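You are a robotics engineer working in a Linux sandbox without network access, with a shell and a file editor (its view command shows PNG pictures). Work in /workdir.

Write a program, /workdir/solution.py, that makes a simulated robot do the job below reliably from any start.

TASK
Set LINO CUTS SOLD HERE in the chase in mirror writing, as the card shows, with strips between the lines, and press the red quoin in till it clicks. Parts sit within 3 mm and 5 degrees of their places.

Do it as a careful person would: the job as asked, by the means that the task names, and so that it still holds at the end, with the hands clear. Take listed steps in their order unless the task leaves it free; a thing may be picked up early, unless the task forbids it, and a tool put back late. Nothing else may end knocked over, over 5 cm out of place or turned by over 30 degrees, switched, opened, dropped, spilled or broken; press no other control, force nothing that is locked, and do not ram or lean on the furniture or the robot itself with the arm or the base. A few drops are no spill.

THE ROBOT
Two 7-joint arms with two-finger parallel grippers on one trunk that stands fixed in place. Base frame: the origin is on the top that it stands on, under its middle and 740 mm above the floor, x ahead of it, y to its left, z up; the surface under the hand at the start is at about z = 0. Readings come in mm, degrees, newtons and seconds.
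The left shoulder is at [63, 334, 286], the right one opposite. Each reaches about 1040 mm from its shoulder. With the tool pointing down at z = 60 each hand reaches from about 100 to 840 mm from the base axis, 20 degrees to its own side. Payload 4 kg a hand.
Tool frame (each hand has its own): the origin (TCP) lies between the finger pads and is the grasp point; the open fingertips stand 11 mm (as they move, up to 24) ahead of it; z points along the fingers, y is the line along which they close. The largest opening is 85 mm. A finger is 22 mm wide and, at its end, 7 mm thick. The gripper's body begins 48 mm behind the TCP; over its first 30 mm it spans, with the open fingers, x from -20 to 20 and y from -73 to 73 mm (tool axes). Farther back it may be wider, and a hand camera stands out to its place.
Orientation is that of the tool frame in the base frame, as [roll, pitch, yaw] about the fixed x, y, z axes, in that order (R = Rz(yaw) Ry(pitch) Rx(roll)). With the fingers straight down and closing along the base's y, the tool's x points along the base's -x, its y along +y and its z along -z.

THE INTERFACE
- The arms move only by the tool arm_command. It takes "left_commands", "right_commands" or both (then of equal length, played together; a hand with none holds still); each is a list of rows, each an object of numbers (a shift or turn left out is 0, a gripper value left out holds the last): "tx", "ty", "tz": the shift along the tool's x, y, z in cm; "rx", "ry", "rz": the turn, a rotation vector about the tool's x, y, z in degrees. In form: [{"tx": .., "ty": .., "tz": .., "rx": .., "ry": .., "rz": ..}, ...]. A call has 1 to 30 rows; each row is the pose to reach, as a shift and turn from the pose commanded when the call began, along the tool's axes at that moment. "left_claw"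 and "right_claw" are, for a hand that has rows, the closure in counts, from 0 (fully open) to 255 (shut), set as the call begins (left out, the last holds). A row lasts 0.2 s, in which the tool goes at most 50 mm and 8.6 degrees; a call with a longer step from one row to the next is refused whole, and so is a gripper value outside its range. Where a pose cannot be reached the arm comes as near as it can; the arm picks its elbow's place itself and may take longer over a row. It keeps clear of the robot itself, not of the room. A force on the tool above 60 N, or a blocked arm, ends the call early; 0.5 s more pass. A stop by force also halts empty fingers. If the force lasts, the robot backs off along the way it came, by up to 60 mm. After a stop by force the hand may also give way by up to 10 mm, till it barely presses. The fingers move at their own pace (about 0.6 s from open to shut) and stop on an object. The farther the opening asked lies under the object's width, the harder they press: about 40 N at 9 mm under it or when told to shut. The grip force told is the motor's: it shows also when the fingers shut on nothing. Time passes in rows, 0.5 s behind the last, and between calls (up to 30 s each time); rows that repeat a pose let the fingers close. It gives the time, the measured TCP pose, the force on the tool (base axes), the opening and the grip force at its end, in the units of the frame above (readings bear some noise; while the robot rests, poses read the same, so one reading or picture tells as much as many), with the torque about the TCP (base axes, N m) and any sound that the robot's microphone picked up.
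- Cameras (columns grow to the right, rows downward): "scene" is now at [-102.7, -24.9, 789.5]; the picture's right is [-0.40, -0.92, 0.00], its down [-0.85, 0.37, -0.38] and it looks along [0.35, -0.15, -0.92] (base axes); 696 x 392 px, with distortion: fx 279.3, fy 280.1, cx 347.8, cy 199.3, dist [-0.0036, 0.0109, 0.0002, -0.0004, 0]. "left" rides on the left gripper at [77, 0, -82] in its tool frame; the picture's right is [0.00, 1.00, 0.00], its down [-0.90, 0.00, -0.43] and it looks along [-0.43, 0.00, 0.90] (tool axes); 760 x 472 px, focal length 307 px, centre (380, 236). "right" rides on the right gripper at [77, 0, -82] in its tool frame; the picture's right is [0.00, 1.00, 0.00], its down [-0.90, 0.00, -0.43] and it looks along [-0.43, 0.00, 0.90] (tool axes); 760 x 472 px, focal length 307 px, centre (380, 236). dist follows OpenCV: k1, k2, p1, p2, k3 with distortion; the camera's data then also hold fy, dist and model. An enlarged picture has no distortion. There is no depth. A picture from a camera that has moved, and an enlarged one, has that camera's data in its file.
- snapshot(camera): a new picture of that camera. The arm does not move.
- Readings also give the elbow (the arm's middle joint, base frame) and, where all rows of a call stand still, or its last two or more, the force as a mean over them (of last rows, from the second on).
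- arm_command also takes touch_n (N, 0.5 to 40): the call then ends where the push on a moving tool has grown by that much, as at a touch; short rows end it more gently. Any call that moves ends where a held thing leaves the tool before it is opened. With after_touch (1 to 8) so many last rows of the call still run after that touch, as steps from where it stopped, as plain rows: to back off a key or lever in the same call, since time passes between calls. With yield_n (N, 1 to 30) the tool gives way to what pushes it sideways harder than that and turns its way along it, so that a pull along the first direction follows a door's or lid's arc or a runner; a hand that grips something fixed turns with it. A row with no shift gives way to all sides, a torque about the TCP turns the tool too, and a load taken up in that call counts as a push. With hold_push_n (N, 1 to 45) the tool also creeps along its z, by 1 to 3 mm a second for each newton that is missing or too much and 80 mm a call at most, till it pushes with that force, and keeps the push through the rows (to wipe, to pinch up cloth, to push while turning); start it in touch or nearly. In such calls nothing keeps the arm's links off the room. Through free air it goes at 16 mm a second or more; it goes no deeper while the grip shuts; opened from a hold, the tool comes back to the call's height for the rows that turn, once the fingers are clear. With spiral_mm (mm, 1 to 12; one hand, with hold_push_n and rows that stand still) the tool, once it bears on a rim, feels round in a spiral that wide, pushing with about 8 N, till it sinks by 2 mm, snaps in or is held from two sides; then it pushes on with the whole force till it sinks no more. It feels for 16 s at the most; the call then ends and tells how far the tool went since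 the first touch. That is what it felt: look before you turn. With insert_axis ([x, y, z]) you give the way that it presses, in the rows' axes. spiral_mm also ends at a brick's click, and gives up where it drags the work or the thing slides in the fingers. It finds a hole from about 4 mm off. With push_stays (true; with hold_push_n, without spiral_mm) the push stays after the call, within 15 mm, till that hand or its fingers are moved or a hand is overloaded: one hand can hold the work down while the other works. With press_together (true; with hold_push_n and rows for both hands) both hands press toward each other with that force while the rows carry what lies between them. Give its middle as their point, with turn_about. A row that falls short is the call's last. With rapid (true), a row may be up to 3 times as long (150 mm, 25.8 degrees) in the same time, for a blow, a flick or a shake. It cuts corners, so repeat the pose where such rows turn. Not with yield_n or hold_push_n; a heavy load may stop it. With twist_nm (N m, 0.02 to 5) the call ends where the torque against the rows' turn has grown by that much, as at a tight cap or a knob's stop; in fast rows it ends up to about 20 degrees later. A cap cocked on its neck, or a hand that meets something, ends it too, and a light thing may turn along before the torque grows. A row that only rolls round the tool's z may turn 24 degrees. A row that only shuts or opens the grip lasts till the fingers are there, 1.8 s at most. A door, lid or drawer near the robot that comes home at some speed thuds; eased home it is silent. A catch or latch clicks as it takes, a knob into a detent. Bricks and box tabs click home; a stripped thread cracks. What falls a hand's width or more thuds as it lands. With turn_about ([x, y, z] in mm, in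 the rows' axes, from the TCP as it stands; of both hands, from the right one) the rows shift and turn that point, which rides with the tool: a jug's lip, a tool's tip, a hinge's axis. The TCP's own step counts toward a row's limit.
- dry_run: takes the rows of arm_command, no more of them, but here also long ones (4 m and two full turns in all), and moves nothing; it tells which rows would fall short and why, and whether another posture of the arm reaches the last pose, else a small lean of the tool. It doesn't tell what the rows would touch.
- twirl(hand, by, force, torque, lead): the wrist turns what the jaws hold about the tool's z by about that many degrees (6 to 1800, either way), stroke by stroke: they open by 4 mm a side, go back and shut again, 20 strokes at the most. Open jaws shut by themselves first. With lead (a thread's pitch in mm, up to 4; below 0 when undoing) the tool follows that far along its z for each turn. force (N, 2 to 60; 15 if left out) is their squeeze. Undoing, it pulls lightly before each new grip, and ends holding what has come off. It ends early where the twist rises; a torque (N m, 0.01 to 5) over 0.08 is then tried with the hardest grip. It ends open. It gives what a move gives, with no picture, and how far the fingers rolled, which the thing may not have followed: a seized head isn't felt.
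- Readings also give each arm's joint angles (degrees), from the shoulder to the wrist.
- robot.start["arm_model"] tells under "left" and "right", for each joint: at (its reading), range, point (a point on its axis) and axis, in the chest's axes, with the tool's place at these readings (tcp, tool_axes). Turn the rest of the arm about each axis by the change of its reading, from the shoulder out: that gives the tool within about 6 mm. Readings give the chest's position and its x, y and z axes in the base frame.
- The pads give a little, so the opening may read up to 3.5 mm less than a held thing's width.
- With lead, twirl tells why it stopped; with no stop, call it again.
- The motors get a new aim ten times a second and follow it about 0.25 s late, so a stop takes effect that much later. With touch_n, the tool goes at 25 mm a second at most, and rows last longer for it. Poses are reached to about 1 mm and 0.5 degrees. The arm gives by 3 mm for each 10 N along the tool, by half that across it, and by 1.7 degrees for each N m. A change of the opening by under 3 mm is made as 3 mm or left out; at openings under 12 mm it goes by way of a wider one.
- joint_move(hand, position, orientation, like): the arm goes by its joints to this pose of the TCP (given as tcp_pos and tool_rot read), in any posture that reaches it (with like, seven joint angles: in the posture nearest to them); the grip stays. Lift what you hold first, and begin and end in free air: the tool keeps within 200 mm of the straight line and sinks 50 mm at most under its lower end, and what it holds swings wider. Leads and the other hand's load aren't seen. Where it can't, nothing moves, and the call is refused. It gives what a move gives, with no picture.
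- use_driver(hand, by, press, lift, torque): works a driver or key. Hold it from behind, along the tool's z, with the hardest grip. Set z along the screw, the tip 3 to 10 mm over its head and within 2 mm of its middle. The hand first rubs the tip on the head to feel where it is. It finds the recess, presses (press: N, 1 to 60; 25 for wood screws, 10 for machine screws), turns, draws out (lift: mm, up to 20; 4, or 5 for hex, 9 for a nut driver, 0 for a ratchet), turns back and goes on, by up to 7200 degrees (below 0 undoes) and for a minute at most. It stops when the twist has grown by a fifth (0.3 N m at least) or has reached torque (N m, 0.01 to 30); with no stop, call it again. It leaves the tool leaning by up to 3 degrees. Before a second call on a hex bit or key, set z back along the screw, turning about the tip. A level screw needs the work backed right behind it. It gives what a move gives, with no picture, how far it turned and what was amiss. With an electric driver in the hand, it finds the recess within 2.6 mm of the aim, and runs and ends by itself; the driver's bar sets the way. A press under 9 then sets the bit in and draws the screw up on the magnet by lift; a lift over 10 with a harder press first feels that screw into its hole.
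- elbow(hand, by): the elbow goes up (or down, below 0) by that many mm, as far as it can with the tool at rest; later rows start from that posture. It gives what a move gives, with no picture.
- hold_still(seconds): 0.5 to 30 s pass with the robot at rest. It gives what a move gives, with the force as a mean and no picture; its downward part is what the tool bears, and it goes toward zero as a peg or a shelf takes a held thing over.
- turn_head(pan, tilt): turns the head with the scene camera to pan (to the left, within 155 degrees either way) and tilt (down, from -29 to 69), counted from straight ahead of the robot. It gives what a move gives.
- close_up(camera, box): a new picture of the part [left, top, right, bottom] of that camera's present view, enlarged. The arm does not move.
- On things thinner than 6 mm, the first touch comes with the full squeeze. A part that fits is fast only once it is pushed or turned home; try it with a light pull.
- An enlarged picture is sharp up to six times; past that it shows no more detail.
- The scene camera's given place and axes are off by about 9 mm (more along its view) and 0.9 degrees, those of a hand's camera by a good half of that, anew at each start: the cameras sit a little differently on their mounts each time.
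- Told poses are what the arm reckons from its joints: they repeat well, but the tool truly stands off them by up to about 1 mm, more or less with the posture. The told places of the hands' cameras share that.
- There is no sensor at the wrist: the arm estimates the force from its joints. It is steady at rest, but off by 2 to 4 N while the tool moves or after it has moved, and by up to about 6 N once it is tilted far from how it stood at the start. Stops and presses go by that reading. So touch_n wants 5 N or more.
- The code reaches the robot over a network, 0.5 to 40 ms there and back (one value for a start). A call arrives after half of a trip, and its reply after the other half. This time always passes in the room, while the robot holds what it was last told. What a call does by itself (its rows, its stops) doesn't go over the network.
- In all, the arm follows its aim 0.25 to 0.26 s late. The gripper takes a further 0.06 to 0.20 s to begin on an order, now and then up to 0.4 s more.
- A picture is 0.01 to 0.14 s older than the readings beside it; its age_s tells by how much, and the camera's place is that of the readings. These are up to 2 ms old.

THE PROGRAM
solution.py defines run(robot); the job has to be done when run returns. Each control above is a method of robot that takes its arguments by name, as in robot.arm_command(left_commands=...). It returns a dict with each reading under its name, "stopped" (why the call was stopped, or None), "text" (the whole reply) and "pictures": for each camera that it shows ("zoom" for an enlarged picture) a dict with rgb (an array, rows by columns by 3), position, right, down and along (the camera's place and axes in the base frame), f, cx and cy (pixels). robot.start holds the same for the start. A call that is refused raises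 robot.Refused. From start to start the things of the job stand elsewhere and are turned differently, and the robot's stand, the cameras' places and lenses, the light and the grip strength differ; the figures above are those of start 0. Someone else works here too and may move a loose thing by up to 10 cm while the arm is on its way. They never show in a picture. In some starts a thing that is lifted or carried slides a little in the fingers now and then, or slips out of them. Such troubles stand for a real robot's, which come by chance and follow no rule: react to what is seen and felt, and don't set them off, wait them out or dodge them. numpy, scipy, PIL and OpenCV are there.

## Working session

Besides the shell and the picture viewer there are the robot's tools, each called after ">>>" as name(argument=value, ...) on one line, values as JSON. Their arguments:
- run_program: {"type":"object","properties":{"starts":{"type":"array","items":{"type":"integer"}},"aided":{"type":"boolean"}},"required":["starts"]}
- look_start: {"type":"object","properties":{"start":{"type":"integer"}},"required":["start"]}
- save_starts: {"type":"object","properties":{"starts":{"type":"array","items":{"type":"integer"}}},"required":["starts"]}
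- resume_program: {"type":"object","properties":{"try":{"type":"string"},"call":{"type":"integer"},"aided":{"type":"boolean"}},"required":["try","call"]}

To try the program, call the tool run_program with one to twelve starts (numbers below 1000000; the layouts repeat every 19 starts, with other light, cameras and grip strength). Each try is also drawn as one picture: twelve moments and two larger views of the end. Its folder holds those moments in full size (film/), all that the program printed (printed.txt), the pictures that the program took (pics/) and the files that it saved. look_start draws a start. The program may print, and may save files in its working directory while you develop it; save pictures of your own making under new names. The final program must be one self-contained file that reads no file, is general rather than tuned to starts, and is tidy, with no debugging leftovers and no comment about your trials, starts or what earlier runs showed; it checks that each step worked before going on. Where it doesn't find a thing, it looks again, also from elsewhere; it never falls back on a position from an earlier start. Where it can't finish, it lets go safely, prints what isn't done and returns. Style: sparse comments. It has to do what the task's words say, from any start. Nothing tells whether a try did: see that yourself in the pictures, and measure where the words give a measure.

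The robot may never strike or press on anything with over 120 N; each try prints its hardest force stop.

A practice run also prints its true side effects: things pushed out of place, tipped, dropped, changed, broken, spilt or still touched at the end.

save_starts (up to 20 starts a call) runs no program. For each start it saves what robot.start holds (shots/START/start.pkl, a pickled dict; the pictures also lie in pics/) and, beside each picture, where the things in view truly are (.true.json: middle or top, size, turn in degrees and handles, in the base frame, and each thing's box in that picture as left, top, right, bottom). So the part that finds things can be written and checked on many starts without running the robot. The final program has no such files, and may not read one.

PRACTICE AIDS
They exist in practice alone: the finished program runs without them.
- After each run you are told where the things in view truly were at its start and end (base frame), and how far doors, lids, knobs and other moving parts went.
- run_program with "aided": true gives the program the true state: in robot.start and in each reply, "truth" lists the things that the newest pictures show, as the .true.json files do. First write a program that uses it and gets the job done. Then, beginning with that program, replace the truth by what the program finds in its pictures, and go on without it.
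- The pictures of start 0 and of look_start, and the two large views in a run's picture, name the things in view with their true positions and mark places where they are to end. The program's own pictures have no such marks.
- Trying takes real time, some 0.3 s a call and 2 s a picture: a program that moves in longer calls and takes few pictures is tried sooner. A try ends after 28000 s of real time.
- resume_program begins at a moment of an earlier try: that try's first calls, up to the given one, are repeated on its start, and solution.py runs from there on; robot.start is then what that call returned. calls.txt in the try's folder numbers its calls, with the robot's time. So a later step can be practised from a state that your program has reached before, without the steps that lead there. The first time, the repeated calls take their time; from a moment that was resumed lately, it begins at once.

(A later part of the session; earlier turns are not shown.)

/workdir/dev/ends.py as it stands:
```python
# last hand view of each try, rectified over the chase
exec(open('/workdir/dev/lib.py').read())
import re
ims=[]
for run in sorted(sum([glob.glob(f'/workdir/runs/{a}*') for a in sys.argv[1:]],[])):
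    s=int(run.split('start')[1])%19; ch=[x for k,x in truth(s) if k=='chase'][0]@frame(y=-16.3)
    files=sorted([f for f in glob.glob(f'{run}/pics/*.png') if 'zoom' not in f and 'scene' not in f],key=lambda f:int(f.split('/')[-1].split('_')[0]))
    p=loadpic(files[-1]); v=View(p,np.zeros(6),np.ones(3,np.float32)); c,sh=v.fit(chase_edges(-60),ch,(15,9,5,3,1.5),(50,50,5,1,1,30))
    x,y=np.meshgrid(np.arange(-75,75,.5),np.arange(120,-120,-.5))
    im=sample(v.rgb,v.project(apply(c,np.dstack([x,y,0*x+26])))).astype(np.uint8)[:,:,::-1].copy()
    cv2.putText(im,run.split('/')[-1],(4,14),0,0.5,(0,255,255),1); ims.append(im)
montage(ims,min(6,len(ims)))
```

>>> run_program(starts=[377,378,379,380,381,382,383,384,385,386,387,388])

```text
start 377: the program ran to its end; ended at 1295 s after 723 calls; force stops 0; side effects: none; picture: runs/056_start377/film.png
truly, at the start (base frame, mm): type chase middle [321.0, 138.0, 9.0], turned -97.0 degrees; letter l block middle [190.0, -42.0, 12.0], turned 82.0 degrees; letter i block middle [230.0, -139.0, 12.0], turned 22.0 degrees; letter n block middle [288.0, 293.0, 12.0], turned 9.0 degrees; letter o block middle [315.0, -339.0, 12.0], turned 2.0 degrees; spacing strip middle [360.0, 318.0, 6.0], turned -100.0 degrees; letter c block middle [307.0, 464.0, 12.0], turned -170.0 degrees; letter u block middle [459.0, 261.0, 12.0], turned -40.0 degrees; letter t block middle [188.0, -193.0, 12.0], turned -129.0 degrees; spacing strip middle [437.0, 434.0, 6.0], turned 55.0 degrees; letter s block middle [321.0, 403.0, 12.0], turned -71.0 degrees; letter o block middle [117.0, -139.0, 12.0], turned -111.0 degrees; letter l block middle [285.0, -31.0, 12.0], turned -18.0 degrees; letter d block middle [370.0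, -292.0, 12.0], turned -179.0 degrees; spacing strip middle [432.0, -38.0, 6.0], turned 177.0 degrees; letter h block middle [234.0, 363.0, 12.0], turned -91.0 degrees
truly, at the end (base frame, mm): type chase middle [321.0, 138.0, 9.0], turned -97.0 degrees; letter l block middle [295.0, 153.0, 18.0], turned -97.0 degrees; letter i block middle [383.0, 112.0, 18.0], turned -97.0 degrees; letter n block middle [385.0, 136.0, 18.0], turned -97.0 degrees; letter o block middle [389.0, 166.0, 18.0], turned 83.0 degrees; spacing strip middle [270.0, 144.0, 12.0], turned -97.0 degrees; letter c block middle [335.0, 98.0, 18.0], turned -97.0 degrees; letter u block middle [338.0, 125.0, 18.0], turned -97.0 degrees; letter t block middle [341.0, 151.0, 18.0], turned -97.0 degrees; letter s block middle [289.0, 102.0, 18.0], turned -97.0 degrees; spacing strip middle [316.0, 138.0, 12.0], turned -97.0 degrees; letter s block middle [343.0, 175.0, 18.0], turned 83.0 degrees; letter o block middle [292.0, 127.0, 18.0], turned 83.0 degrees; letter l block middle [380.0, 92.0, 18.0], turned -97.0 degrees; letter d block middle [298.0, 178.0, 18.0], turned -97.0 degrees; spacing strip middle [362.0, 133.0, 12.0], turned -97.0 degrees
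Trying again: the O slipped out of the fingers.
Trying again: the strip met something on its way in.
Done: the lines are set and the quoin has clicked in.
calls 723, 1208 s

start 378: the program ran to its end; ended at 1008 s after 575 calls; force stops 0; side effects: none; picture: runs/056_start378/film.png
truly, at the start (base frame, mm): type chase middle [500.0, 16.0, 9.0], turned 0.0 degrees; letter l block middle [734.0, 116.0, 12.0], turned 24.0 degrees; letter i block middle [816.0, -103.0, 12.0], turned 167.0 degrees; letter n block middle [237.0, 188.0, 12.0], turned -61.0 degrees; letter o block middle [628.0, -135.0, 12.0], turned -157.0 degrees; spacing strip middle [363.0, 97.0, 6.0], turned 10.0 degrees; letter c block middle [322.0, -243.0, 12.0], turned 109.0 degrees; letter u block middle [156.0, -78.0, 12.0], turned -80.0 degrees; letter t block middle [933.0, -63.0, 12.0], turned 95.0 degrees; letter s block middle [252.0, 111.0, 12.0], turned 151.0 degrees; spacing strip middle [246.0, -26.0, 6.0], turned -69.0 degrees; letter s block middle [507.0, -204.0, 12.0], turned 21.0 degrees; letter o block middle [681.0, -36.0, 12.0], turned -80.0 degrees; letter l block middle [344.0, -160.0, 12.0], turned 47.0 degrees; letter d block middle [747.0, -63.0, 12.0], turned -102.0 degrees; spacing strip middle [630.0, 59.0, 6.0], turned -31.0 degrees
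truly, at the end (base frame, mm): type chase middle [500.0, 16.0, 9.0], turned 0.0 degrees; letter l block middle [489.0, -11.0, 18.0], turned 0.0 degrees; letter i block middle [519.0, 81.0, 18.0], turned 0.0 degrees; letter n block middle [495.0, 81.0, 18.0], turned -180.0 degrees; letter o block middle [464.0, 81.0, 18.0], turned -180.0 degrees; spacing strip middle [500.0, 58.0, 12.0], turned 0.0 degrees; letter c block middle [538.0, 35.0, 18.0], turned 0.0 degrees; letter u block middle [511.0, 35.0, 18.0], turned 0.0 degrees; letter t block middle [485.0, 35.0, 18.0], turned 0.0 degrees; letter s block middle [540.0, -11.0, 18.0], turned 0.0 degrees; spacing strip middle [500.0, 12.0, 12.0], turned -180.0 degrees; letter s block middle [461.0, 35.0, 18.0], turned 0.0 degrees; letter o block middle [515.0, -11.0, 18.0], turned -180.0 degrees; letter l block middle [539.0, 81.0, 18.0], turned 0.0 degrees; letter d block middle [464.0, -11.0, 18.0], turned 0.0 degrees; spacing strip middle [500.0, -34.0, 12.0], turned -180.0 degrees
Done: the lines are set and the quoin has clicked in.
calls 575, 975 s

start 379: the program ran to its end; ended at 1371 s after 834 calls; force stops 0; side effects: none; picture: runs/056_start379/film.png
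truly, at the start (base frame, mm): type chase middle [300.0, -41.0, 9.0], turned -54.0 degrees; letter l block middle [304.0, -367.0, 12.0], turned 47.0 degrees; letter i block middle [508.0, -237.0, 12.0], turned 117.0 degrees; letter n block middle [108.0, -170.0, 12.0], turned -142.0 degrees; letter o block middle [392.0, -455.0, 12.0], turned 97.0 degrees; spacing strip middle [223.0, 96.0, 6.0], turned -45.0 degrees; letter c block middle [80.0, -44.0, 12.0], turned -56.0 degrees; letter u block middle [180.0, 51.0, 12.0], turned -132.0 degrees; letter t block middle [483.0, -78.0, 12.0], turned 82.0 degrees; letter s block middle [107.0, 91.0, 12.0], turned -49.0 degrees; spacing strip middle [179.0, 214.0, 6.0], turned -134.0 degrees; letter s block middle [14.0, 113.0, 12.0], turned -101.0 degrees; letter o block middle [607.0, -175.0, 12.0], turned 57.0 degrees; letter l block middle [342.0, -234.0, 12.0], turned -28.0 degrees; letter d block middle [354.0, -298.0, 12.0], turned 136.0 degrees; spacing strip middle [464.0, -156.0, 6.0], turned -39.0 degrees
truly, at the end (base frame, mm): type chase middle [300.0, -41.0, 9.0], turned -54.0 degrees; letter l block middle [271.0, -47.0, 18.0], turned -54.0 degrees; letter i block middle [363.0, -18.0, 18.0], turned -54.0 degrees; letter n block middle [349.0, 1.0, 18.0], turned 126.0 degrees; letter o block middle [286.0, -69.0, 18.0], turned -54.0 degrees; spacing strip middle [296.0, -43.0, 12.0], turned 126.0 degrees; letter c block middle [337.0, -61.0, 18.0], turned -54.0 degrees; letter u block middle [322.0, -39.0, 18.0], turned -54.0 degrees; letter t block middle [306.0, -18.0, 18.0], turned -54.0 degrees; letter s block middle [293.0, 1.0, 18.0], turned 126.0 degrees; spacing strip middle [259.0, -71.0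, 12.0], turned 126.0 degrees; letter s block middle [301.0, -89.0, 18.0], turned 126.0 degrees; letter o block middle [331.0, 27.0, 18.0], turned -54.0 degrees; letter l block middle [375.0, -34.0, 18.0], turned -54.0 degrees; letter d block middle [256.0, -27.0, 18.0], turned -54.0 degrees; spacing strip middle [334.0, -17.0, 12.0], turned 126.0 degrees
Done: the lines are set and the quoin has clicked in.
calls 834, 1345 s

start 380: the program ran to its end; ended at 978 s after 537 calls; force stops 0; side effects: none; picture: runs/056_start380/film.png
truly, at the start (base frame, mm): type chase middle [247.0, -77.0, 9.0], turned -95.0 degrees; letter l block middle [176.0, -346.0, 12.0], turned -63.0 degrees; letter i block middle [137.0, -196.0, 12.0], turned 11.0 degrees; letter n block middle [124.0, 182.0, 12.0], turned -32.0 degrees; letter o block middle [290.0, -315.0, 12.0], turned -100.0 degrees; spacing strip middle [322.0, 67.0, 6.0], turned 34.0 degrees; letter c block middle [187.0, 132.0, 12.0], turned -141.0 degrees; letter u block middle [247.0, 195.0, 12.0], turned 163.0 degrees; letter t block middle [353.0, -313.0, 12.0], turned -9.0 degrees; letter s block middle [300.0, 253.0, 12.0], turned -160.0 degrees; spacing strip middle [381.0, 151.0, 6.0], turned -170.0 degrees; letter s block middle [178.0, 75.0, 12.0], turned -136.0 degrees; letter o block middle [488.0, -319.0, 12.0], turned 8.0 degrees; letter l block middle [243.0, -437.0, 12.0], turned 101.0 degrees; letter d block middle [314.0, -370.0, 12.0], turned -176.0 degrees; spacing strip middle [391.0, -228.0, 6.0], turned -62.0 degrees
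truly, at the end (base frame, mm): type chase middle [247.0, -77.0, 9.0], turned -95.0 degrees; letter l block middle [308.0, -121.0, 18.0], turned -95.0 degrees; letter i block middle [309.0, -101.0, 18.0], turned 85.0 degrees; letter n block middle [311.0, -77.0, 18.0], turned 85.0 degrees; letter o block middle [314.0, -47.0, 18.0], turned 85.0 degrees; spacing strip middle [242.0, -76.0, 12.0], turned -95.0 degrees; letter c block middle [262.0, -116.0, 18.0], turned -95.0 degrees; letter u block middle [264.0, -90.0, 18.0], turned -95.0 degrees; letter t block middle [266.0, -63.0, 18.0], turned -95.0 degrees; letter s block middle [216.0, -114.0, 18.0], turned 85.0 degrees; spacing strip middle [196.0, -73.0, 12.0], turned 85.0 degrees; letter s block middle [268.0, -40.0, 18.0], turned 85.0 degrees; letter o block middle [218.0, -89.0, 18.0], turned -95.0 degrees; letter l block middle [220.0, -63.0, 18.0], turned -95.0 degrees; letter d block middle [222.0, -38.0, 18.0], turned -95.0 degrees; spacing strip middle [288.0, -81.0, 12.0], turned -95.0 degrees
Trying again: the T slipped out of the fingers.
Done: the lines are set and the quoin has clicked in.
calls 537, 1032 s

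start 381: the program ran to its end; ended at 1316 s after 724 calls; force stops 0; side effects: none; picture: runs/056_start381/film.png
truly, at the start (base frame, mm): type chase middle [323.0, 96.0, 9.0], turned 91.0 degrees; letter l block middle [227.0, 324.0, 12.0], turned 35.0 degrees; letter i block middle [433.0, -51.0, 12.0], turned -5.0 degrees; letter n block middle [425.0, 336.0, 12.0], turned 13.0 degrees; letter o block middle [212.0, -244.0, 12.0], turned 71.0 degrees; spacing strip middle [347.0, 273.0, 6.0], turned -112.0 degrees; letter c block middle [65.0, 203.0, 12.0], turned 103.0 degrees; letter u block middle [425.0, 419.0, 12.0], turned 140.0 degrees; letter t block middle [160.0, 127.0, 12.0], turned -85.0 degrees; letter s block middle [148.0, 226.0, 12.0], turned 73.0 degrees; spacing strip middle [355.0, 432.0, 6.0], turned -75.0 degrees; letter s block middle [197.0, -3.0, 12.0], turned -165.0 degrees; letter o block middle [145.0, -20.0, 12.0], turned -158.0 degrees; letter l block middle [458.0, -120.0, 12.0], turned -24.0 degrees; letter d block middle [435.0, -210.0, 12.0], turned -37.0 degrees; spacing strip middle [335.0, -63.0, 6.0], turned -100.0 degrees
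truly, at the end (base frame, mm): type chase middle [323.0, 96.0, 9.0], turned 91.0 degrees; letter l block middle [258.0, 133.0, 18.0], turned 91.0 degrees; letter i block middle [258.0, 113.0, 18.0], turned -89.0 degrees; letter n block middle [258.0, 89.0, 18.0], turned 91.0 degrees; letter o block middle [259.0, 59.0, 18.0], turned 91.0 degrees; spacing strip middle [327.0, 96.0, 12.0], turned -89.0 degrees; letter c block middle [304.0, 133.0, 18.0], turned 91.0 degrees; letter u block middle [304.0, 107.0, 18.0], turned 91.0 degrees; letter t block middle [305.0, 80.0, 18.0], turned 91.0 degrees; letter s block middle [350.0, 136.0, 18.0], turned -89.0 degrees; spacing strip middle [373.0, 97.0, 12.0], turned -89.0 degrees; letter s block middle [305.0, 57.0, 18.0], turned 91.0 degrees; letter o block middle [350.0, 111.0, 18.0], turned -89.0 degrees; letter l block middle [351.0, 85.0, 18.0], turned 91.0 degrees; letter d block middle [351.0, 60.0, 18.0], turned 91.0 degrees; spacing strip middle [281.0, 95.0, 12.0], turned -89.0 degrees
Trying again: the S slipped out of the fingers.
Trying again: the D slipped out of the fingers.
Trying again: the quoin slipped out of the fingers.
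Done: the lines are set and the quoin has clicked in.
calls 724, 1246 s

start 382: the program ran to its end; ended at 1160 s after 691 calls; force stops 0; side effects: none; picture: runs/056_start382/film.png
truly, at the start (base frame, mm): type chase middle [507.0, 3.0, 9.0], turned -1.0 degrees; letter l block middle [632.0, 167.0, 12.0], turned 145.0 degrees; letter i block middle [713.0, -114.0, 12.0], turned -79.0 degrees; letter n block middle [344.0, -52.0, 12.0], turned -114.0 degrees; letter o block middle [734.0, -189.0, 12.0], turned 120.0 degrees; spacing strip middle [367.0, 68.0, 6.0], turned 11.0 degrees; letter c block middle [371.0, 144.0, 12.0], turned 125.0 degrees; letter u block middle [366.0, 9.0, 12.0], turned 147.0 degrees; letter t block middle [662.0, -155.0, 12.0], turned -171.0 degrees; letter s block middle [270.0, -6.0, 12.0], turned 120.0 degrees; spacing strip middle [156.0, 107.0, 6.0], turned 136.0 degrees; letter s block middle [238.0, -74.0, 12.0], turned -12.0 degrees; letter o block middle [892.0, 84.0, 12.0], turned 157.0 degrees; letter l block middle [788.0, 1.0, 12.0], turned 15.0 degrees; letter d block middle [644.0, 24.0, 12.0], turned 34.0 degrees; spacing strip middle [647.0, 91.0, 6.0], turned 19.0 degrees
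truly, at the end (base frame, mm): type chase middle [507.0, 3.0, 9.0], turned -1.0 degrees; letter l block middle [547.0, 66.0, 18.0], turned -1.0 degrees; letter i block middle [527.0, 67.0, 18.0], turned 179.0 degrees; letter n block middle [503.0, 67.0, 18.0], turned 179.0 degrees; letter o block middle [472.0, 68.0, 18.0], turned -1.0 degrees; spacing strip middle [508.0, 44.0, 12.0], turned -1.0 degrees; letter c block middle [545.0, 20.0, 18.0], turned -1.0 degrees; letter u block middle [519.0, 21.0, 18.0], turned -1.0 degrees; letter t block middle [492.0, 21.0, 18.0], turned -1.0 degrees; letter s block middle [468.0, 22.0, 18.0], turned 179.0 degrees; spacing strip middle [507.0, -2.0, 12.0], turned -1.0 degrees; letter s block middle [546.0, -26.0, 18.0], turned 179.0 degrees; letter o block middle [521.0, -25.0, 18.0], turned 179.0 degrees; letter l block middle [495.0, -25.0, 18.0], turned -1.0 degrees; letter d block middle [470.0, -24.0, 18.0], turned -1.0 degrees; spacing strip middle [506.0, -48.0, 12.0], turned -1.0 degrees
Done: the lines are set and the quoin has clicked in.
calls 691, 1105 s

start 383: the program ran to its end; ended at 1271 s after 647 calls; force stops 0; side effects: none; picture: runs/056_start383/film.png
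truly, at the start (base frame, mm): type chase middle [329.0, -248.0, 9.0], turned -90.0 degrees; letter n block middle [147.0, -66.0, 12.0], turned 152.0 degrees; letter o block middle [435.0, -381.0, 12.0], turned -89.0 degrees; spacing strip middle [420.0, -92.0, 6.0], turned 97.0 degrees; letter c block middle [331.0, -117.0, 12.0], turned 22.0 degrees; letter u block middle [176.0, 75.0, 12.0], turned -164.0 degrees; letter t block middle [88.0, -618.0, 12.0], turned 79.0 degrees; letter s block middle [186.0, 6.0, 12.0], turned -165.0 degrees; spacing strip middle [376.0, 38.0, 6.0], turned -120.0 degrees; letter s block middle [113.0, -178.0, 12.0], turned -134.0 degrees; letter o block middle [244.0, -430.0, 12.0], turned -86.0 degrees; letter l block middle [105.0, -568.0, 12.0], turned -13.0 degrees; letter d block middle [347.0, -506.0, 12.0], turned -78.0 degrees; spacing strip middle [287.0, -353.0, 6.0], turned -163.0 degrees; letter h block middle [149.0, -283.0, 12.0], turned -88.0 degrees; letter r block middle [252.0, -82.0, 12.0], turned -62.0 degrees
truly, at the end (base frame, mm): type chase middle [329.0, -248.0, 9.0], turned -90.0 degrees; letter l block middle [301.0, -236.0, 18.0], turned -90.0 degrees; letter i block middle [393.0, -266.0, 18.0], turned 90.0 degrees; letter n block middle [393.0, -242.0, 18.0], turned -90.0 degrees; letter o block middle [393.0, -212.0, 18.0], turned 90.0 degrees; spacing strip middle [370.0, -248.0, 12.0], turned 90.0 degrees; letter c block middle [348.0, -286.0, 18.0], turned -90.0 degrees; letter u block middle [347.0, -259.0, 18.0], turned -90.0 degrees; letter t block middle [347.0, -233.0, 18.0], turned -90.0 degrees; letter s block middle [347.0, -209.0, 18.0], turned -90.0 degrees; spacing strip middle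 [324.0, -248.0, 12.0], turned 90.0 degrees; letter s block middle [302.0, -287.0, 18.0], turned 90.0 degrees; letter o block middle [301.0, -262.0, 18.0], turned -90.0 degrees; letter l block middle [394.0, -286.0, 18.0], turned -90.0 degrees; letter d block middle [301.0, -211.0, 18.0], turned -90.0 degrees; spacing strip middle [278.0, -249.0, 12.0], turned 90.0 degrees
Done: the lines are set and the quoin has clicked in.
calls 647, 1262 s

start 384: the program ran to its end; ended at 1459 s after 797 calls; force stops 0; side effects: none; picture: runs/056_start384/film.png
truly, at the start (base frame, mm): type chase middle [281.0, -199.0, 9.0], turned -84.0 degrees; letter l block middle [275.0, -497.0, 12.0], turned -170.0 degrees; letter i block middle [236.0, -311.0, 12.0], turned -159.0 degrees; letter n block middle [195.0, -55.0, 12.0], turned 144.0 degrees; letter o block middle [412.0, -449.0, 12.0], turned -82.0 degrees; spacing strip middle [376.0, -40.0, 6.0], turned -101.0 degrees; letter c block middle [97.0, -7.0, 12.0], turned 1.0 degrees; letter u block middle [285.0, -82.0, 12.0], turned -117.0 degrees; letter t block middle [425.0, -314.0, 12.0], turned 56.0 degrees; letter s block middle [272.0, 120.0, 12.0], turned 13.0 degrees; spacing strip middle [351.0, 142.0, 6.0], turned -76.0 degrees; letter s block middle [150.0, 171.0, 12.0], turned 81.0 degrees; letter o block middle [380.0, -525.0, 12.0], turned 176.0 degrees; letter l block middle [265.0, -574.0, 12.0], turned 140.0 degrees; letter d block middle [288.0, -341.0, 12.0], turned -129.0 degrees; spacing strip middle [344.0, -344.0, 6.0], turned -81.0 degrees
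truly, at the end (base frame, mm): type chase middle [281.0, -199.0, 9.0], turned -84.0 degrees; letter l block middle [252.0, -190.0, 18.0], turned -84.0 degrees; letter i block middle [347.0, -211.0, 18.0], turned 96.0 degrees; letter n block middle [344.0, -187.0, 18.0], turned -84.0 degrees; letter o block middle [255.0, -216.0, 18.0], turned 96.0 degrees; spacing strip middle [322.0, -195.0, 12.0], turned 96.0 degrees; letter c block middle [303.0, -235.0, 18.0], turned -84.0 degrees; letter u block middle [300.0, -209.0, 18.0], turned -84.0 degrees; letter t block middle [298.0, -182.0, 18.0], turned -84.0 degrees; letter s block middle [295.0, -159.0, 18.0], turned -84.0 degrees; spacing strip middle [276.0, -200.0, 12.0], turned 96.0 degrees; letter s block middle [257.0, -241.0, 18.0], turned 96.0 degrees; letter o block middle [342.0, -157.0, 18.0], turned 96.0 degrees; letter l block middle [349.0, -231.0, 18.0], turned -84.0 degrees; letter d block middle [250.0, -165.0, 18.0], turned -84.0 degrees; spacing strip middle [231.0, -204.0, 12.0], turned 96.0 degrees
Trying again: the fingers did not close squarely on the L.
Trying again: the D slipped in the fingers.
Trying again: the D slipped out of the fingers.
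Trying again: the E does not sit in its place.
Trying again: the quoin slipped out of the fingers.
Done: the lines are set and the quoin has clicked in.
calls 797, 1353 s

start 385: the program ran to its end; ended at 1470 s after 758 calls; force stops 0; side effects: none; picture: runs/056_start385/film.png
truly, at the start (base frame, mm): type chase middle [326.0, -312.0, 9.0], turned -94.0 degrees; letter l block middle [245.0, -458.0, 12.0], turned 52.0 degrees; letter n block middle [257.0, -3.0, 12.0], turned 76.0 degrees; letter o block middle [448.0, -457.0, 12.0], turned -44.0 degrees; spacing strip middle [411.0, -139.0, 6.0], turned 52.0 degrees; letter c block middle [115.0, -32.0, 12.0], turned -60.0 degrees; letter u block middle [251.0, -176.0, 12.0], turned 84.0 degrees; letter t block middle [226.0, -700.0, 12.0], turned -144.0 degrees; letter s block middle [241.0, 69.0, 12.0], turned -89.0 degrees; spacing strip middle [399.0, 43.0, 6.0], turned 132.0 degrees; letter s block middle [347.0, -40.0, 12.0], turned 68.0 degrees; letter o block middle [439.0, -513.0, 12.0], turned 58.0 degrees; letter l block middle [466.0, -587.0, 12.0], turned 79.0 degrees; spacing strip middle [379.0, -451.0, 6.0], turned -85.0 degrees; letter h block middle [315.0, -427.0, 12.0], turned 3.0 degrees; letter e block middle [356.0, -680.0, 12.0], turned 130.0 degrees
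truly, at the end (base frame, mm): type chase middle [326.0, -313.0, 9.0], turned -94.0 degrees; letter l block middle [388.0, -355.0, 18.0], turned -94.0 degrees; letter i block middle [389.0, -335.0, 18.0], turned 86.0 degrees; letter n block middle [391.0, -311.0, 18.0], turned -94.0 degrees; letter o block middle [298.0, -325.0, 18.0], turned 86.0 degrees; spacing strip middle [322.0, -313.0, 12.0], turned -94.0 degrees; letter c block middle [342.0, -352.0, 18.0], turned -94.0 degrees; letter u block middle [344.0, -325.0, 18.0], turned -94.0 degrees; letter t block middle [346.0, -299.0, 18.0], turned -94.0 degrees; letter s block middle [347.0, -275.0, 18.0], turned 86.0 degrees; spacing strip middle [367.0, -316.0, 12.0], turned -94.0 degrees; letter s block middle [296.0, -350.0, 18.0], turned 86.0 degrees; letter o block middle [393.0, -281.0, 18.0], turned -94.0 degrees; letter l block middle [299.0, -299.0, 18.0], turned -94.0 degrees; letter d block middle [301.0, -274.0, 18.0], turned -94.0 degrees; spacing strip middle [276.0, -310.0, 12.0], turned 86.0 degrees
Trying again: the U slipped out of the fingers.
Trying again: the S slipped out of the fingers.
Done: the lines are set and the quoin has clicked in.
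calls 758, 1392 s

start 386: the program ran to its end; ended at 1000 s after 545 calls; force stops 0; side effects: none; picture: runs/056_start386/film.png
truly, at the start (base frame, mm): type chase middle [326.0, 126.0, 9.0], turned -80.0 degrees; letter l block middle [199.0, -295.0, 12.0], turned 135.0 degrees; letter i block middle [146.0, -92.0, 12.0], turned -107.0 degrees; letter n block middle [381.0, 481.0, 12.0], turned 161.0 degrees; letter o block middle [297.0, -207.0, 12.0], turned 112.0 degrees; spacing strip middle [392.0, 270.0, 6.0], turned -150.0 degrees; letter c block middle [277.0, 374.0, 12.0], turned -151.0 degrees; letter u block middle [424.0, 365.0, 12.0], turned 12.0 degrees; letter t block middle [134.0, -15.0, 12.0], turned -172.0 degrees; letter s block middle [496.0, 450.0, 12.0], turned 18.0 degrees; spacing strip middle [373.0, 379.0, 6.0], turned -81.0 degrees; letter s block middle [197.0, 299.0, 12.0], turned -95.0 degrees; letter o block middle [372.0, -298.0, 12.0], turned 4.0 degrees; letter l block middle [429.0, -142.0, 12.0], turned -169.0 degrees; letter d block middle [269.0, -136.0, 12.0], turned -37.0 degrees; spacing strip middle [284.0, -44.0, 6.0], turned -17.0 degrees
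truly, at the end (base frame, mm): type chase middle [327.0, 126.0, 9.0], turned -80.0 degrees; letter l block middle [297.0, 132.0, 18.0], turned -80.0 degrees; letter i block middle [393.0, 118.0, 18.0], turned -80.0 degrees; letter n block middle [389.0, 142.0, 18.0], turned -80.0 degrees; letter o block middle [384.0, 172.0, 18.0], turned -80.0 degrees; spacing strip middle [322.0, 125.0, 12.0], turned 100.0 degrees; letter c block middle [351.0, 91.0, 18.0], turned -80.0 degrees; letter u block middle [347.0, 117.0, 18.0], turned -80.0 degrees; letter t block middle [342.0, 144.0, 18.0], turned -80.0 degrees; letter s block middle [338.0, 167.0, 18.0], turned -80.0 degrees; spacing strip middle [277.0, 117.0, 12.0], turned 100.0 degrees; letter s block middle [306.0, 82.0, 18.0], turned -80.0 degrees; letter o block middle [302.0, 107.0, 18.0], turned -80.0 degrees; letter l block middle [396.0, 99.0, 18.0], turned -80.0 degrees; letter d block middle [293.0, 157.0, 18.0], turned -80.0 degrees; spacing strip middle [367.0, 133.0, 12.0], turned 100.0 degrees
Done: the lines are set and the quoin has clicked in.
calls 545, 968 s

start 387: the program ran to its end; ended at 94 s after 47 calls; force stops 0; side effects: none; picture: runs/056_start387/film.png
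truly, at the start (base frame, mm): type chase middle [253.0, 99.0, 9.0], turned -78.0 degrees; letter l block middle [238.0, -163.0, 12.0], turned -136.0 degrees; letter i block middle [424.0, -273.0, 12.0], turned 108.0 degrees; letter n block middle [324.0, 426.0, 12.0], turned 88.0 degrees; letter o block middle [180.0, -72.0, 12.0], turned -166.0 degrees; spacing strip middle [433.0, 179.0, 6.0], turned -99.0 degrees; letter c block middle [459.0, 273.0, 12.0], turned -162.0 degrees; letter u block middle [169.0, 296.0, 12.0], turned -116.0 degrees; letter t block middle [380.0, -165.0, 12.0], turned 132.0 degrees; letter s block middle [285.0, 247.0, 12.0], turned -130.0 degrees; spacing strip middle [382.0, 413.0, 6.0], turned -71.0 degrees; letter s block middle [225.0, 342.0, 12.0], turned -12.0 degrees; letter o block middle [53.0, -167.0, 12.0], turned 123.0 degrees; letter l block middle [351.0, 260.0, 12.0], turned -104.0 degrees; letter d block middle [116.0, -101.0, 12.0], turned -128.0 degrees; spacing strip middle [428.0, 0.0, 6.0], turned -92.0 degrees
truly, at the end (base frame, mm): type chase middle [253.0, 99.0, 9.0], turned -78.0 degrees; letter l block middle [238.0, -163.0, 12.0], turned -136.0 degrees; letter i block middle [424.0, -273.0, 12.0], turned 108.0 degrees; letter n block middle [324.0, 426.0, 12.0], turned 88.0 degrees; letter o block middle [180.0, -72.0, 12.0], turned -166.0 degrees; spacing strip middle [433.0, 179.0, 6.0], turned -99.0 degrees; letter c block middle [459.0, 273.0, 12.0], turned -162.0 degrees; letter u block middle [169.0, 296.0, 12.0], turned -116.0 degrees; letter t block middle [380.0, -165.0, 12.0], turned 132.0 degrees; letter s block middle [285.0, 247.0, 12.0], turned -130.0 degrees; spacing strip middle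 [382.0, 413.0, 6.0], turned -71.0 degrees; letter s block middle [225.0, 342.0, 12.0], turned -12.0 degrees; letter l block middle [351.0, 260.0, 12.0], turned -104.0 degrees; letter d block middle [116.0, -101.0, 12.0], turned -128.0 degrees; spacing strip middle [428.0, 0.0, 6.0], turned -92.0 degrees; letter h block middle [345.0, 314.0, 12.0], turned -158.0 degrees
Trying again: the chase and the instruction sheet were not both found.
Trying again: the chase and the instruction sheet were not both found.
Trying again: the chase and the instruction sheet were not both found.
Trying again: the chase and the instruction sheet were not both found.
Trying again: the chase and the instruction sheet were not both found.
Not done: too many tries have failed. Not in place: L, I, N, O, strip, C, U, T, S, strip, S, O, L, D, strip, H, E, R, E, quoin.
calls 47, 145 s

start 388: the program ran to its end; ended at 1628 s after 904 calls; force stops 0; side effects: none; picture: runs/056_start388/film.png
truly, at the start (base frame, mm): type chase middle [300.0, -138.0, 9.0], turned -88.0 degrees; letter i block middle [545.0, -381.0, 12.0], turned 59.0 degrees; letter n block middle [159.0, 141.0, 12.0], turned 72.0 degrees; letter o block middle [499.0, -328.0, 12.0], turned -75.0 degrees; spacing strip middle [414.0, 2.0, 6.0], turned -94.0 degrees; letter c block middle [140.0, 41.0, 12.0], turned 157.0 degrees; letter u block middle [357.0, -13.0, 12.0], turned 77.0 degrees; letter s block middle [334.0, 277.0, 12.0], turned -144.0 degrees; spacing strip middle [409.0, 138.0, 6.0], turned -80.0 degrees; letter s block middle [200.0, -254.0, 12.0], turned 92.0 degrees; letter o block middle [75.0, -232.0, 12.0], turned 12.0 degrees; letter l block middle [443.0, -297.0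, 12.0], turned 92.0 degrees; letter d block middle [368.0, -371.0, 12.0], turned 24.0 degrees; spacing strip middle [261.0, -358.0, 6.0], turned -76.0 degrees; letter h block middle [313.0, -252.0, 12.0], turned 137.0 degrees; letter e block middle [256.0, -472.0, 12.0], turned -85.0 degrees
truly, at the end (base frame, mm): type chase middle [300.0, -138.0, 9.0], turned -88.0 degrees; letter l block middle [272.0, -127.0, 18.0], turned -88.0 degrees; letter i block middle [365.0, -154.0, 18.0], turned -88.0 degrees; letter n block middle [364.0, -130.0, 18.0], turned 92.0 degrees; letter o block middle [364.0, -100.0, 18.0], turned 92.0 degrees; spacing strip middle [342.0, -137.0, 12.0], turned 92.0 degrees; letter c block middle [320.0, -175.0, 18.0], turned -88.0 degrees; letter u block middle [319.0, -149.0, 18.0], turned -88.0 degrees; letter t block middle [318.0, -122.0, 18.0], turned -88.0 degrees; letter s block middle [274.0, -178.0, 18.0], turned -88.0 degrees; spacing strip middle [296.0, -138.0, 12.0], turned 92.0 degrees; letter s block middle [318.0, -99.0, 18.0], turned 92.0 degrees; letter o block middle [273.0, -153.0, 18.0], turned -88.0 degrees; letter l block middle [366.0, -174.0, 18.0], turned -88.0 degrees; letter d block middle [272.0, -102.0, 18.0], turned -88.0 degrees; spacing strip middle [250.0, -140.0, 12.0], turned -88.0 degrees
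Trying again: the O slipped out of the fingers.
Trying again: the I slipped out of the fingers.
Trying again: the I slipped out of the fingers.
Trying again: the N slipped out of the fingers.
Done: the lines are set and the quoin has clicked in.
calls 904, 1506 s
```

```bash
cd /workdir; ls runs/056_start387/pics | head -40; cat runs/056_start387/log.txt | head -30; python3 dev/ends.py 056; cp pics/a.png pics/ends056.png; cat dev/h.py; cat dev/lib.py
```

```text
000_left.json
000_left.png
000_right.json
000_right.png
000_scene.json
000_scene.png
002_scene.json
002_scene.png
004_scene.json
004_scene.png
006_scene.json
006_scene.png
008_scene.json
008_scene.png
010_scene.json
010_scene.png
012_scene.json
012_scene.png
014_scene.json
014_scene.png
016_scene.json
016_scene.png
018_scene.json
018_scene.png
020_scene.json
020_scene.png
022_scene.json
022_scene.png
024_scene.json
024_scene.png
026_scene.json
026_scene.png
028_scene.json
028_scene.png
030_scene.json
030_scene.png
032_scene.json
032_scene.png
034_scene.json
034_scene.png
[0 0s] get_bearings 
[8 41s] PRINT Trying again: the chase and the instruction sheet were not both found.
[8 41s] get_bearings 
[16 60s] PRINT Trying again: the chase and the instruction sheet were not both found.
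[16 60s] get_bearings 
[24 81s] PRINT Trying again: the chase and the instruction sheet were not both found.
[24 81s] get_bearings 
[32 103s] PRINT Trying again: the chase and the instruction sheet were not both found.
[32 103s] get_bearings 
[40 131s] PRINT Trying again: the chase and the instruction sheet were not both found.
[40 131s] empty_hand 
[41 134s]     l 16  [347.7, 327.1, 290.8] [-180.0, -0.3, -63.9] F [-0.9, -0.2, -0.1] gap 85.2 q [ -8  -1  -7 111   0  70  64] 
[42 136s]     l 16  [250.8, 531.8, 338.1] [179.8, 0.0, 56.6] F [-0.1, 0.2, -0.2] gap 85.2 q [-33  -5  13 105   1  79 -11] 
[43 138s]     l 16  [163.7, 716.2, 380.6] [-179.9, 0.1, 164.9] F [-0.1, 0.1, 0.6] gap 85.2 q [-50  12  33  80  -7  89 -82] 
[44 139s]     elbow [-15  20 -27  83   9  80 168] [493.1, -302.1, 318.8] 
[45 141s]     r 17  [376.3, -447.7, 340.7] [-180.0, -0.2, 58.9] F [1.1, -1.1, -1.0] gap 85.2 q [-25   4  -4  96   0  80  79] 
[46 143s]     r 16  [264.5, -589.0, 361.5] [-179.9, 0.0, -58.6] F [1.5, -0.1, -0.8] gap 85.2 q [-38   2  14  94  -1  84  -6] 
[47 145s]     r 16  [163.6, -715.7, 379.6] [180.0, 0.2, -165.0] F [0.6, -1.1, 1.2] gap 85.2 q [-49  12  35  81  -7  89 -82] 
[47 145s] PRINT Not done: too many tries have failed. Not in place: L, I, N, O, strip, C, U, T, S, strip, S, O, L, D, strip, H, E, R, E, quoin.
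exec(open('/workdir/dev/lib.py').read())
import re
def ctx(run):
    L=open(f'/workdir/runs/{run}/log.txt').read().splitlines(); M=picmap(run); fix={}; side=None
    for l in L:
        if m:=re.search(r'calibrate_hand (left|right)',l): side=m[1]
        if m:=re.search(r'calibrate_hand -> \[(.*?)\] \[(.*?)\]',l): fix[side]=np.array(m[1].split(),float); c=np.array(m[2].split(),float); chase=frame(*c)
        if m:=re.search(r'get_bearings -> scene \[(.*?)\] boards (.*) wall \[(.*?)\]',l): fix['scene']=np.array(m[1].split(),float); B={k:frame(*v) for k,v in eval(m[2],dict(array=np.array)).items()}; wall=frame(*np.array(m[3].split(),float))
    moves=[]; RM=room_of(B); RM.chase=chase; RM.wall=wall
    for l in L:
        if m:=re.match(r"\[(\d+) \d+s\]     ([lr]) \d+ (?:\{.*?\})? \[(.*?)\] \[(.*?)\] F .* gap ([\d.]+)",l):
            moves.append((int(m[1]),dict(l='left',r='right')[m[2]],frame(*eval(m[3]),*eval(m[4])[::-1]),float(m[5])))
    def view(call):
        f=M[call]; p=loadpic(f); cam=f.split('_')[-1][:-4]; wide=max(k for k in M if k<=call and 'zoom' not in M[k]); 
        P=pickle.load(open(f'/workdir/runs/{run}/poses.pkl','rb')); cam=P[call][1]['camera']
        wide=max(k for k in M if k<=call and M[k].endswith(cam+'.png')); g=white_balance(loadpic(M[wide])['rgb'])
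        if cam=='scene': return View(p,fix[cam],g,RM),None
        _,_,tool,gap=[m for m in moves if m[0]<call and m[1]==cam][-1]
        v=View(dict(p,position=apply(tool,CAMERA)),fix.get(cam,np.zeros(6)),np.ones(3,np.float32) if g is None else g,RM); v.hide_fingers(tool,gap); return v,tool
    return dict(room=RM,view=view,L=L,M=M,chase=chase,B=B,wall=wall,fix=fix,moves=moves)
import glob,pickle,json,time,sys
for _f in sorted(glob.glob('/workdir/dev/src/*.py')): exec(compile(open(_f).read(),_f,'exec'))
View.__init__.__defaults__=(Room(),)
def room_of(B):
    r=Room(); r.boards=B; return r
np.set_printoptions(suppress=True,precision=2,linewidth=200)
def truth(s):
    th={}
    for c in ['scene','left','right']:
        for x in json.load(open(f'/workdir/shots/{s}/pics/000_{c}.true.json'))['things']: th[(x['name'],tuple(x['centre']))]=x
    return [(x['name'].split()[1].upper() if 'letter' in x['name'] else x['name'].split()[1],frame(*x['centre'][:2],0,x['yaw'])) for x in th.values()]
def start(s): return pickle.load(open(f'/workdir/shots/{s}/start.pkl','rb'))
def draw(im,view,pts,col=(0,0,255),s=1):
    for u,v in (view.project(pts)+.5)*s-.5: cv2.circle(im,(int(round(u*16)),int(round(v*16))),12,col,-1,cv2.LINE_AA,4)
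def montage(ims,cols,name='a.png'):
    H=max(i.shape[0] for i in ims);W=max(i.shape[1] for i in ims)
    ims=[np.pad(i,((0,H-i.shape[0]),(0,W-i.shape[1]),(0,0))) for i in ims]
    while len(ims)%cols: ims.append(ims[0]*0)
    cv2.imwrite('/workdir/pics/'+name,np.vstack([np.hstack(ims[k:k+cols]) for k in range(0,len(ims),cols)]))
def loadpic(path):
    p=json.load(open(path.replace('.png','.json'))); p['rgb']=cv2.imread(path)[:,:,::-1].copy(); return p
def picmap(run):
    calls=[int(l.split()[0]) for l in open(f'/workdir/runs/{run}/calls.txt') if l.split()[-1] in('snapshot','close_up')]
    files=sorted([f for f in glob.glob(f'/workdir/runs/{run}/pics/*.png') if not f.split('/')[-1].startswith('000')],key=lambda f:int(f.split('/')[-1].split('_')[0]))
    return dict(zip(calls,files))
```

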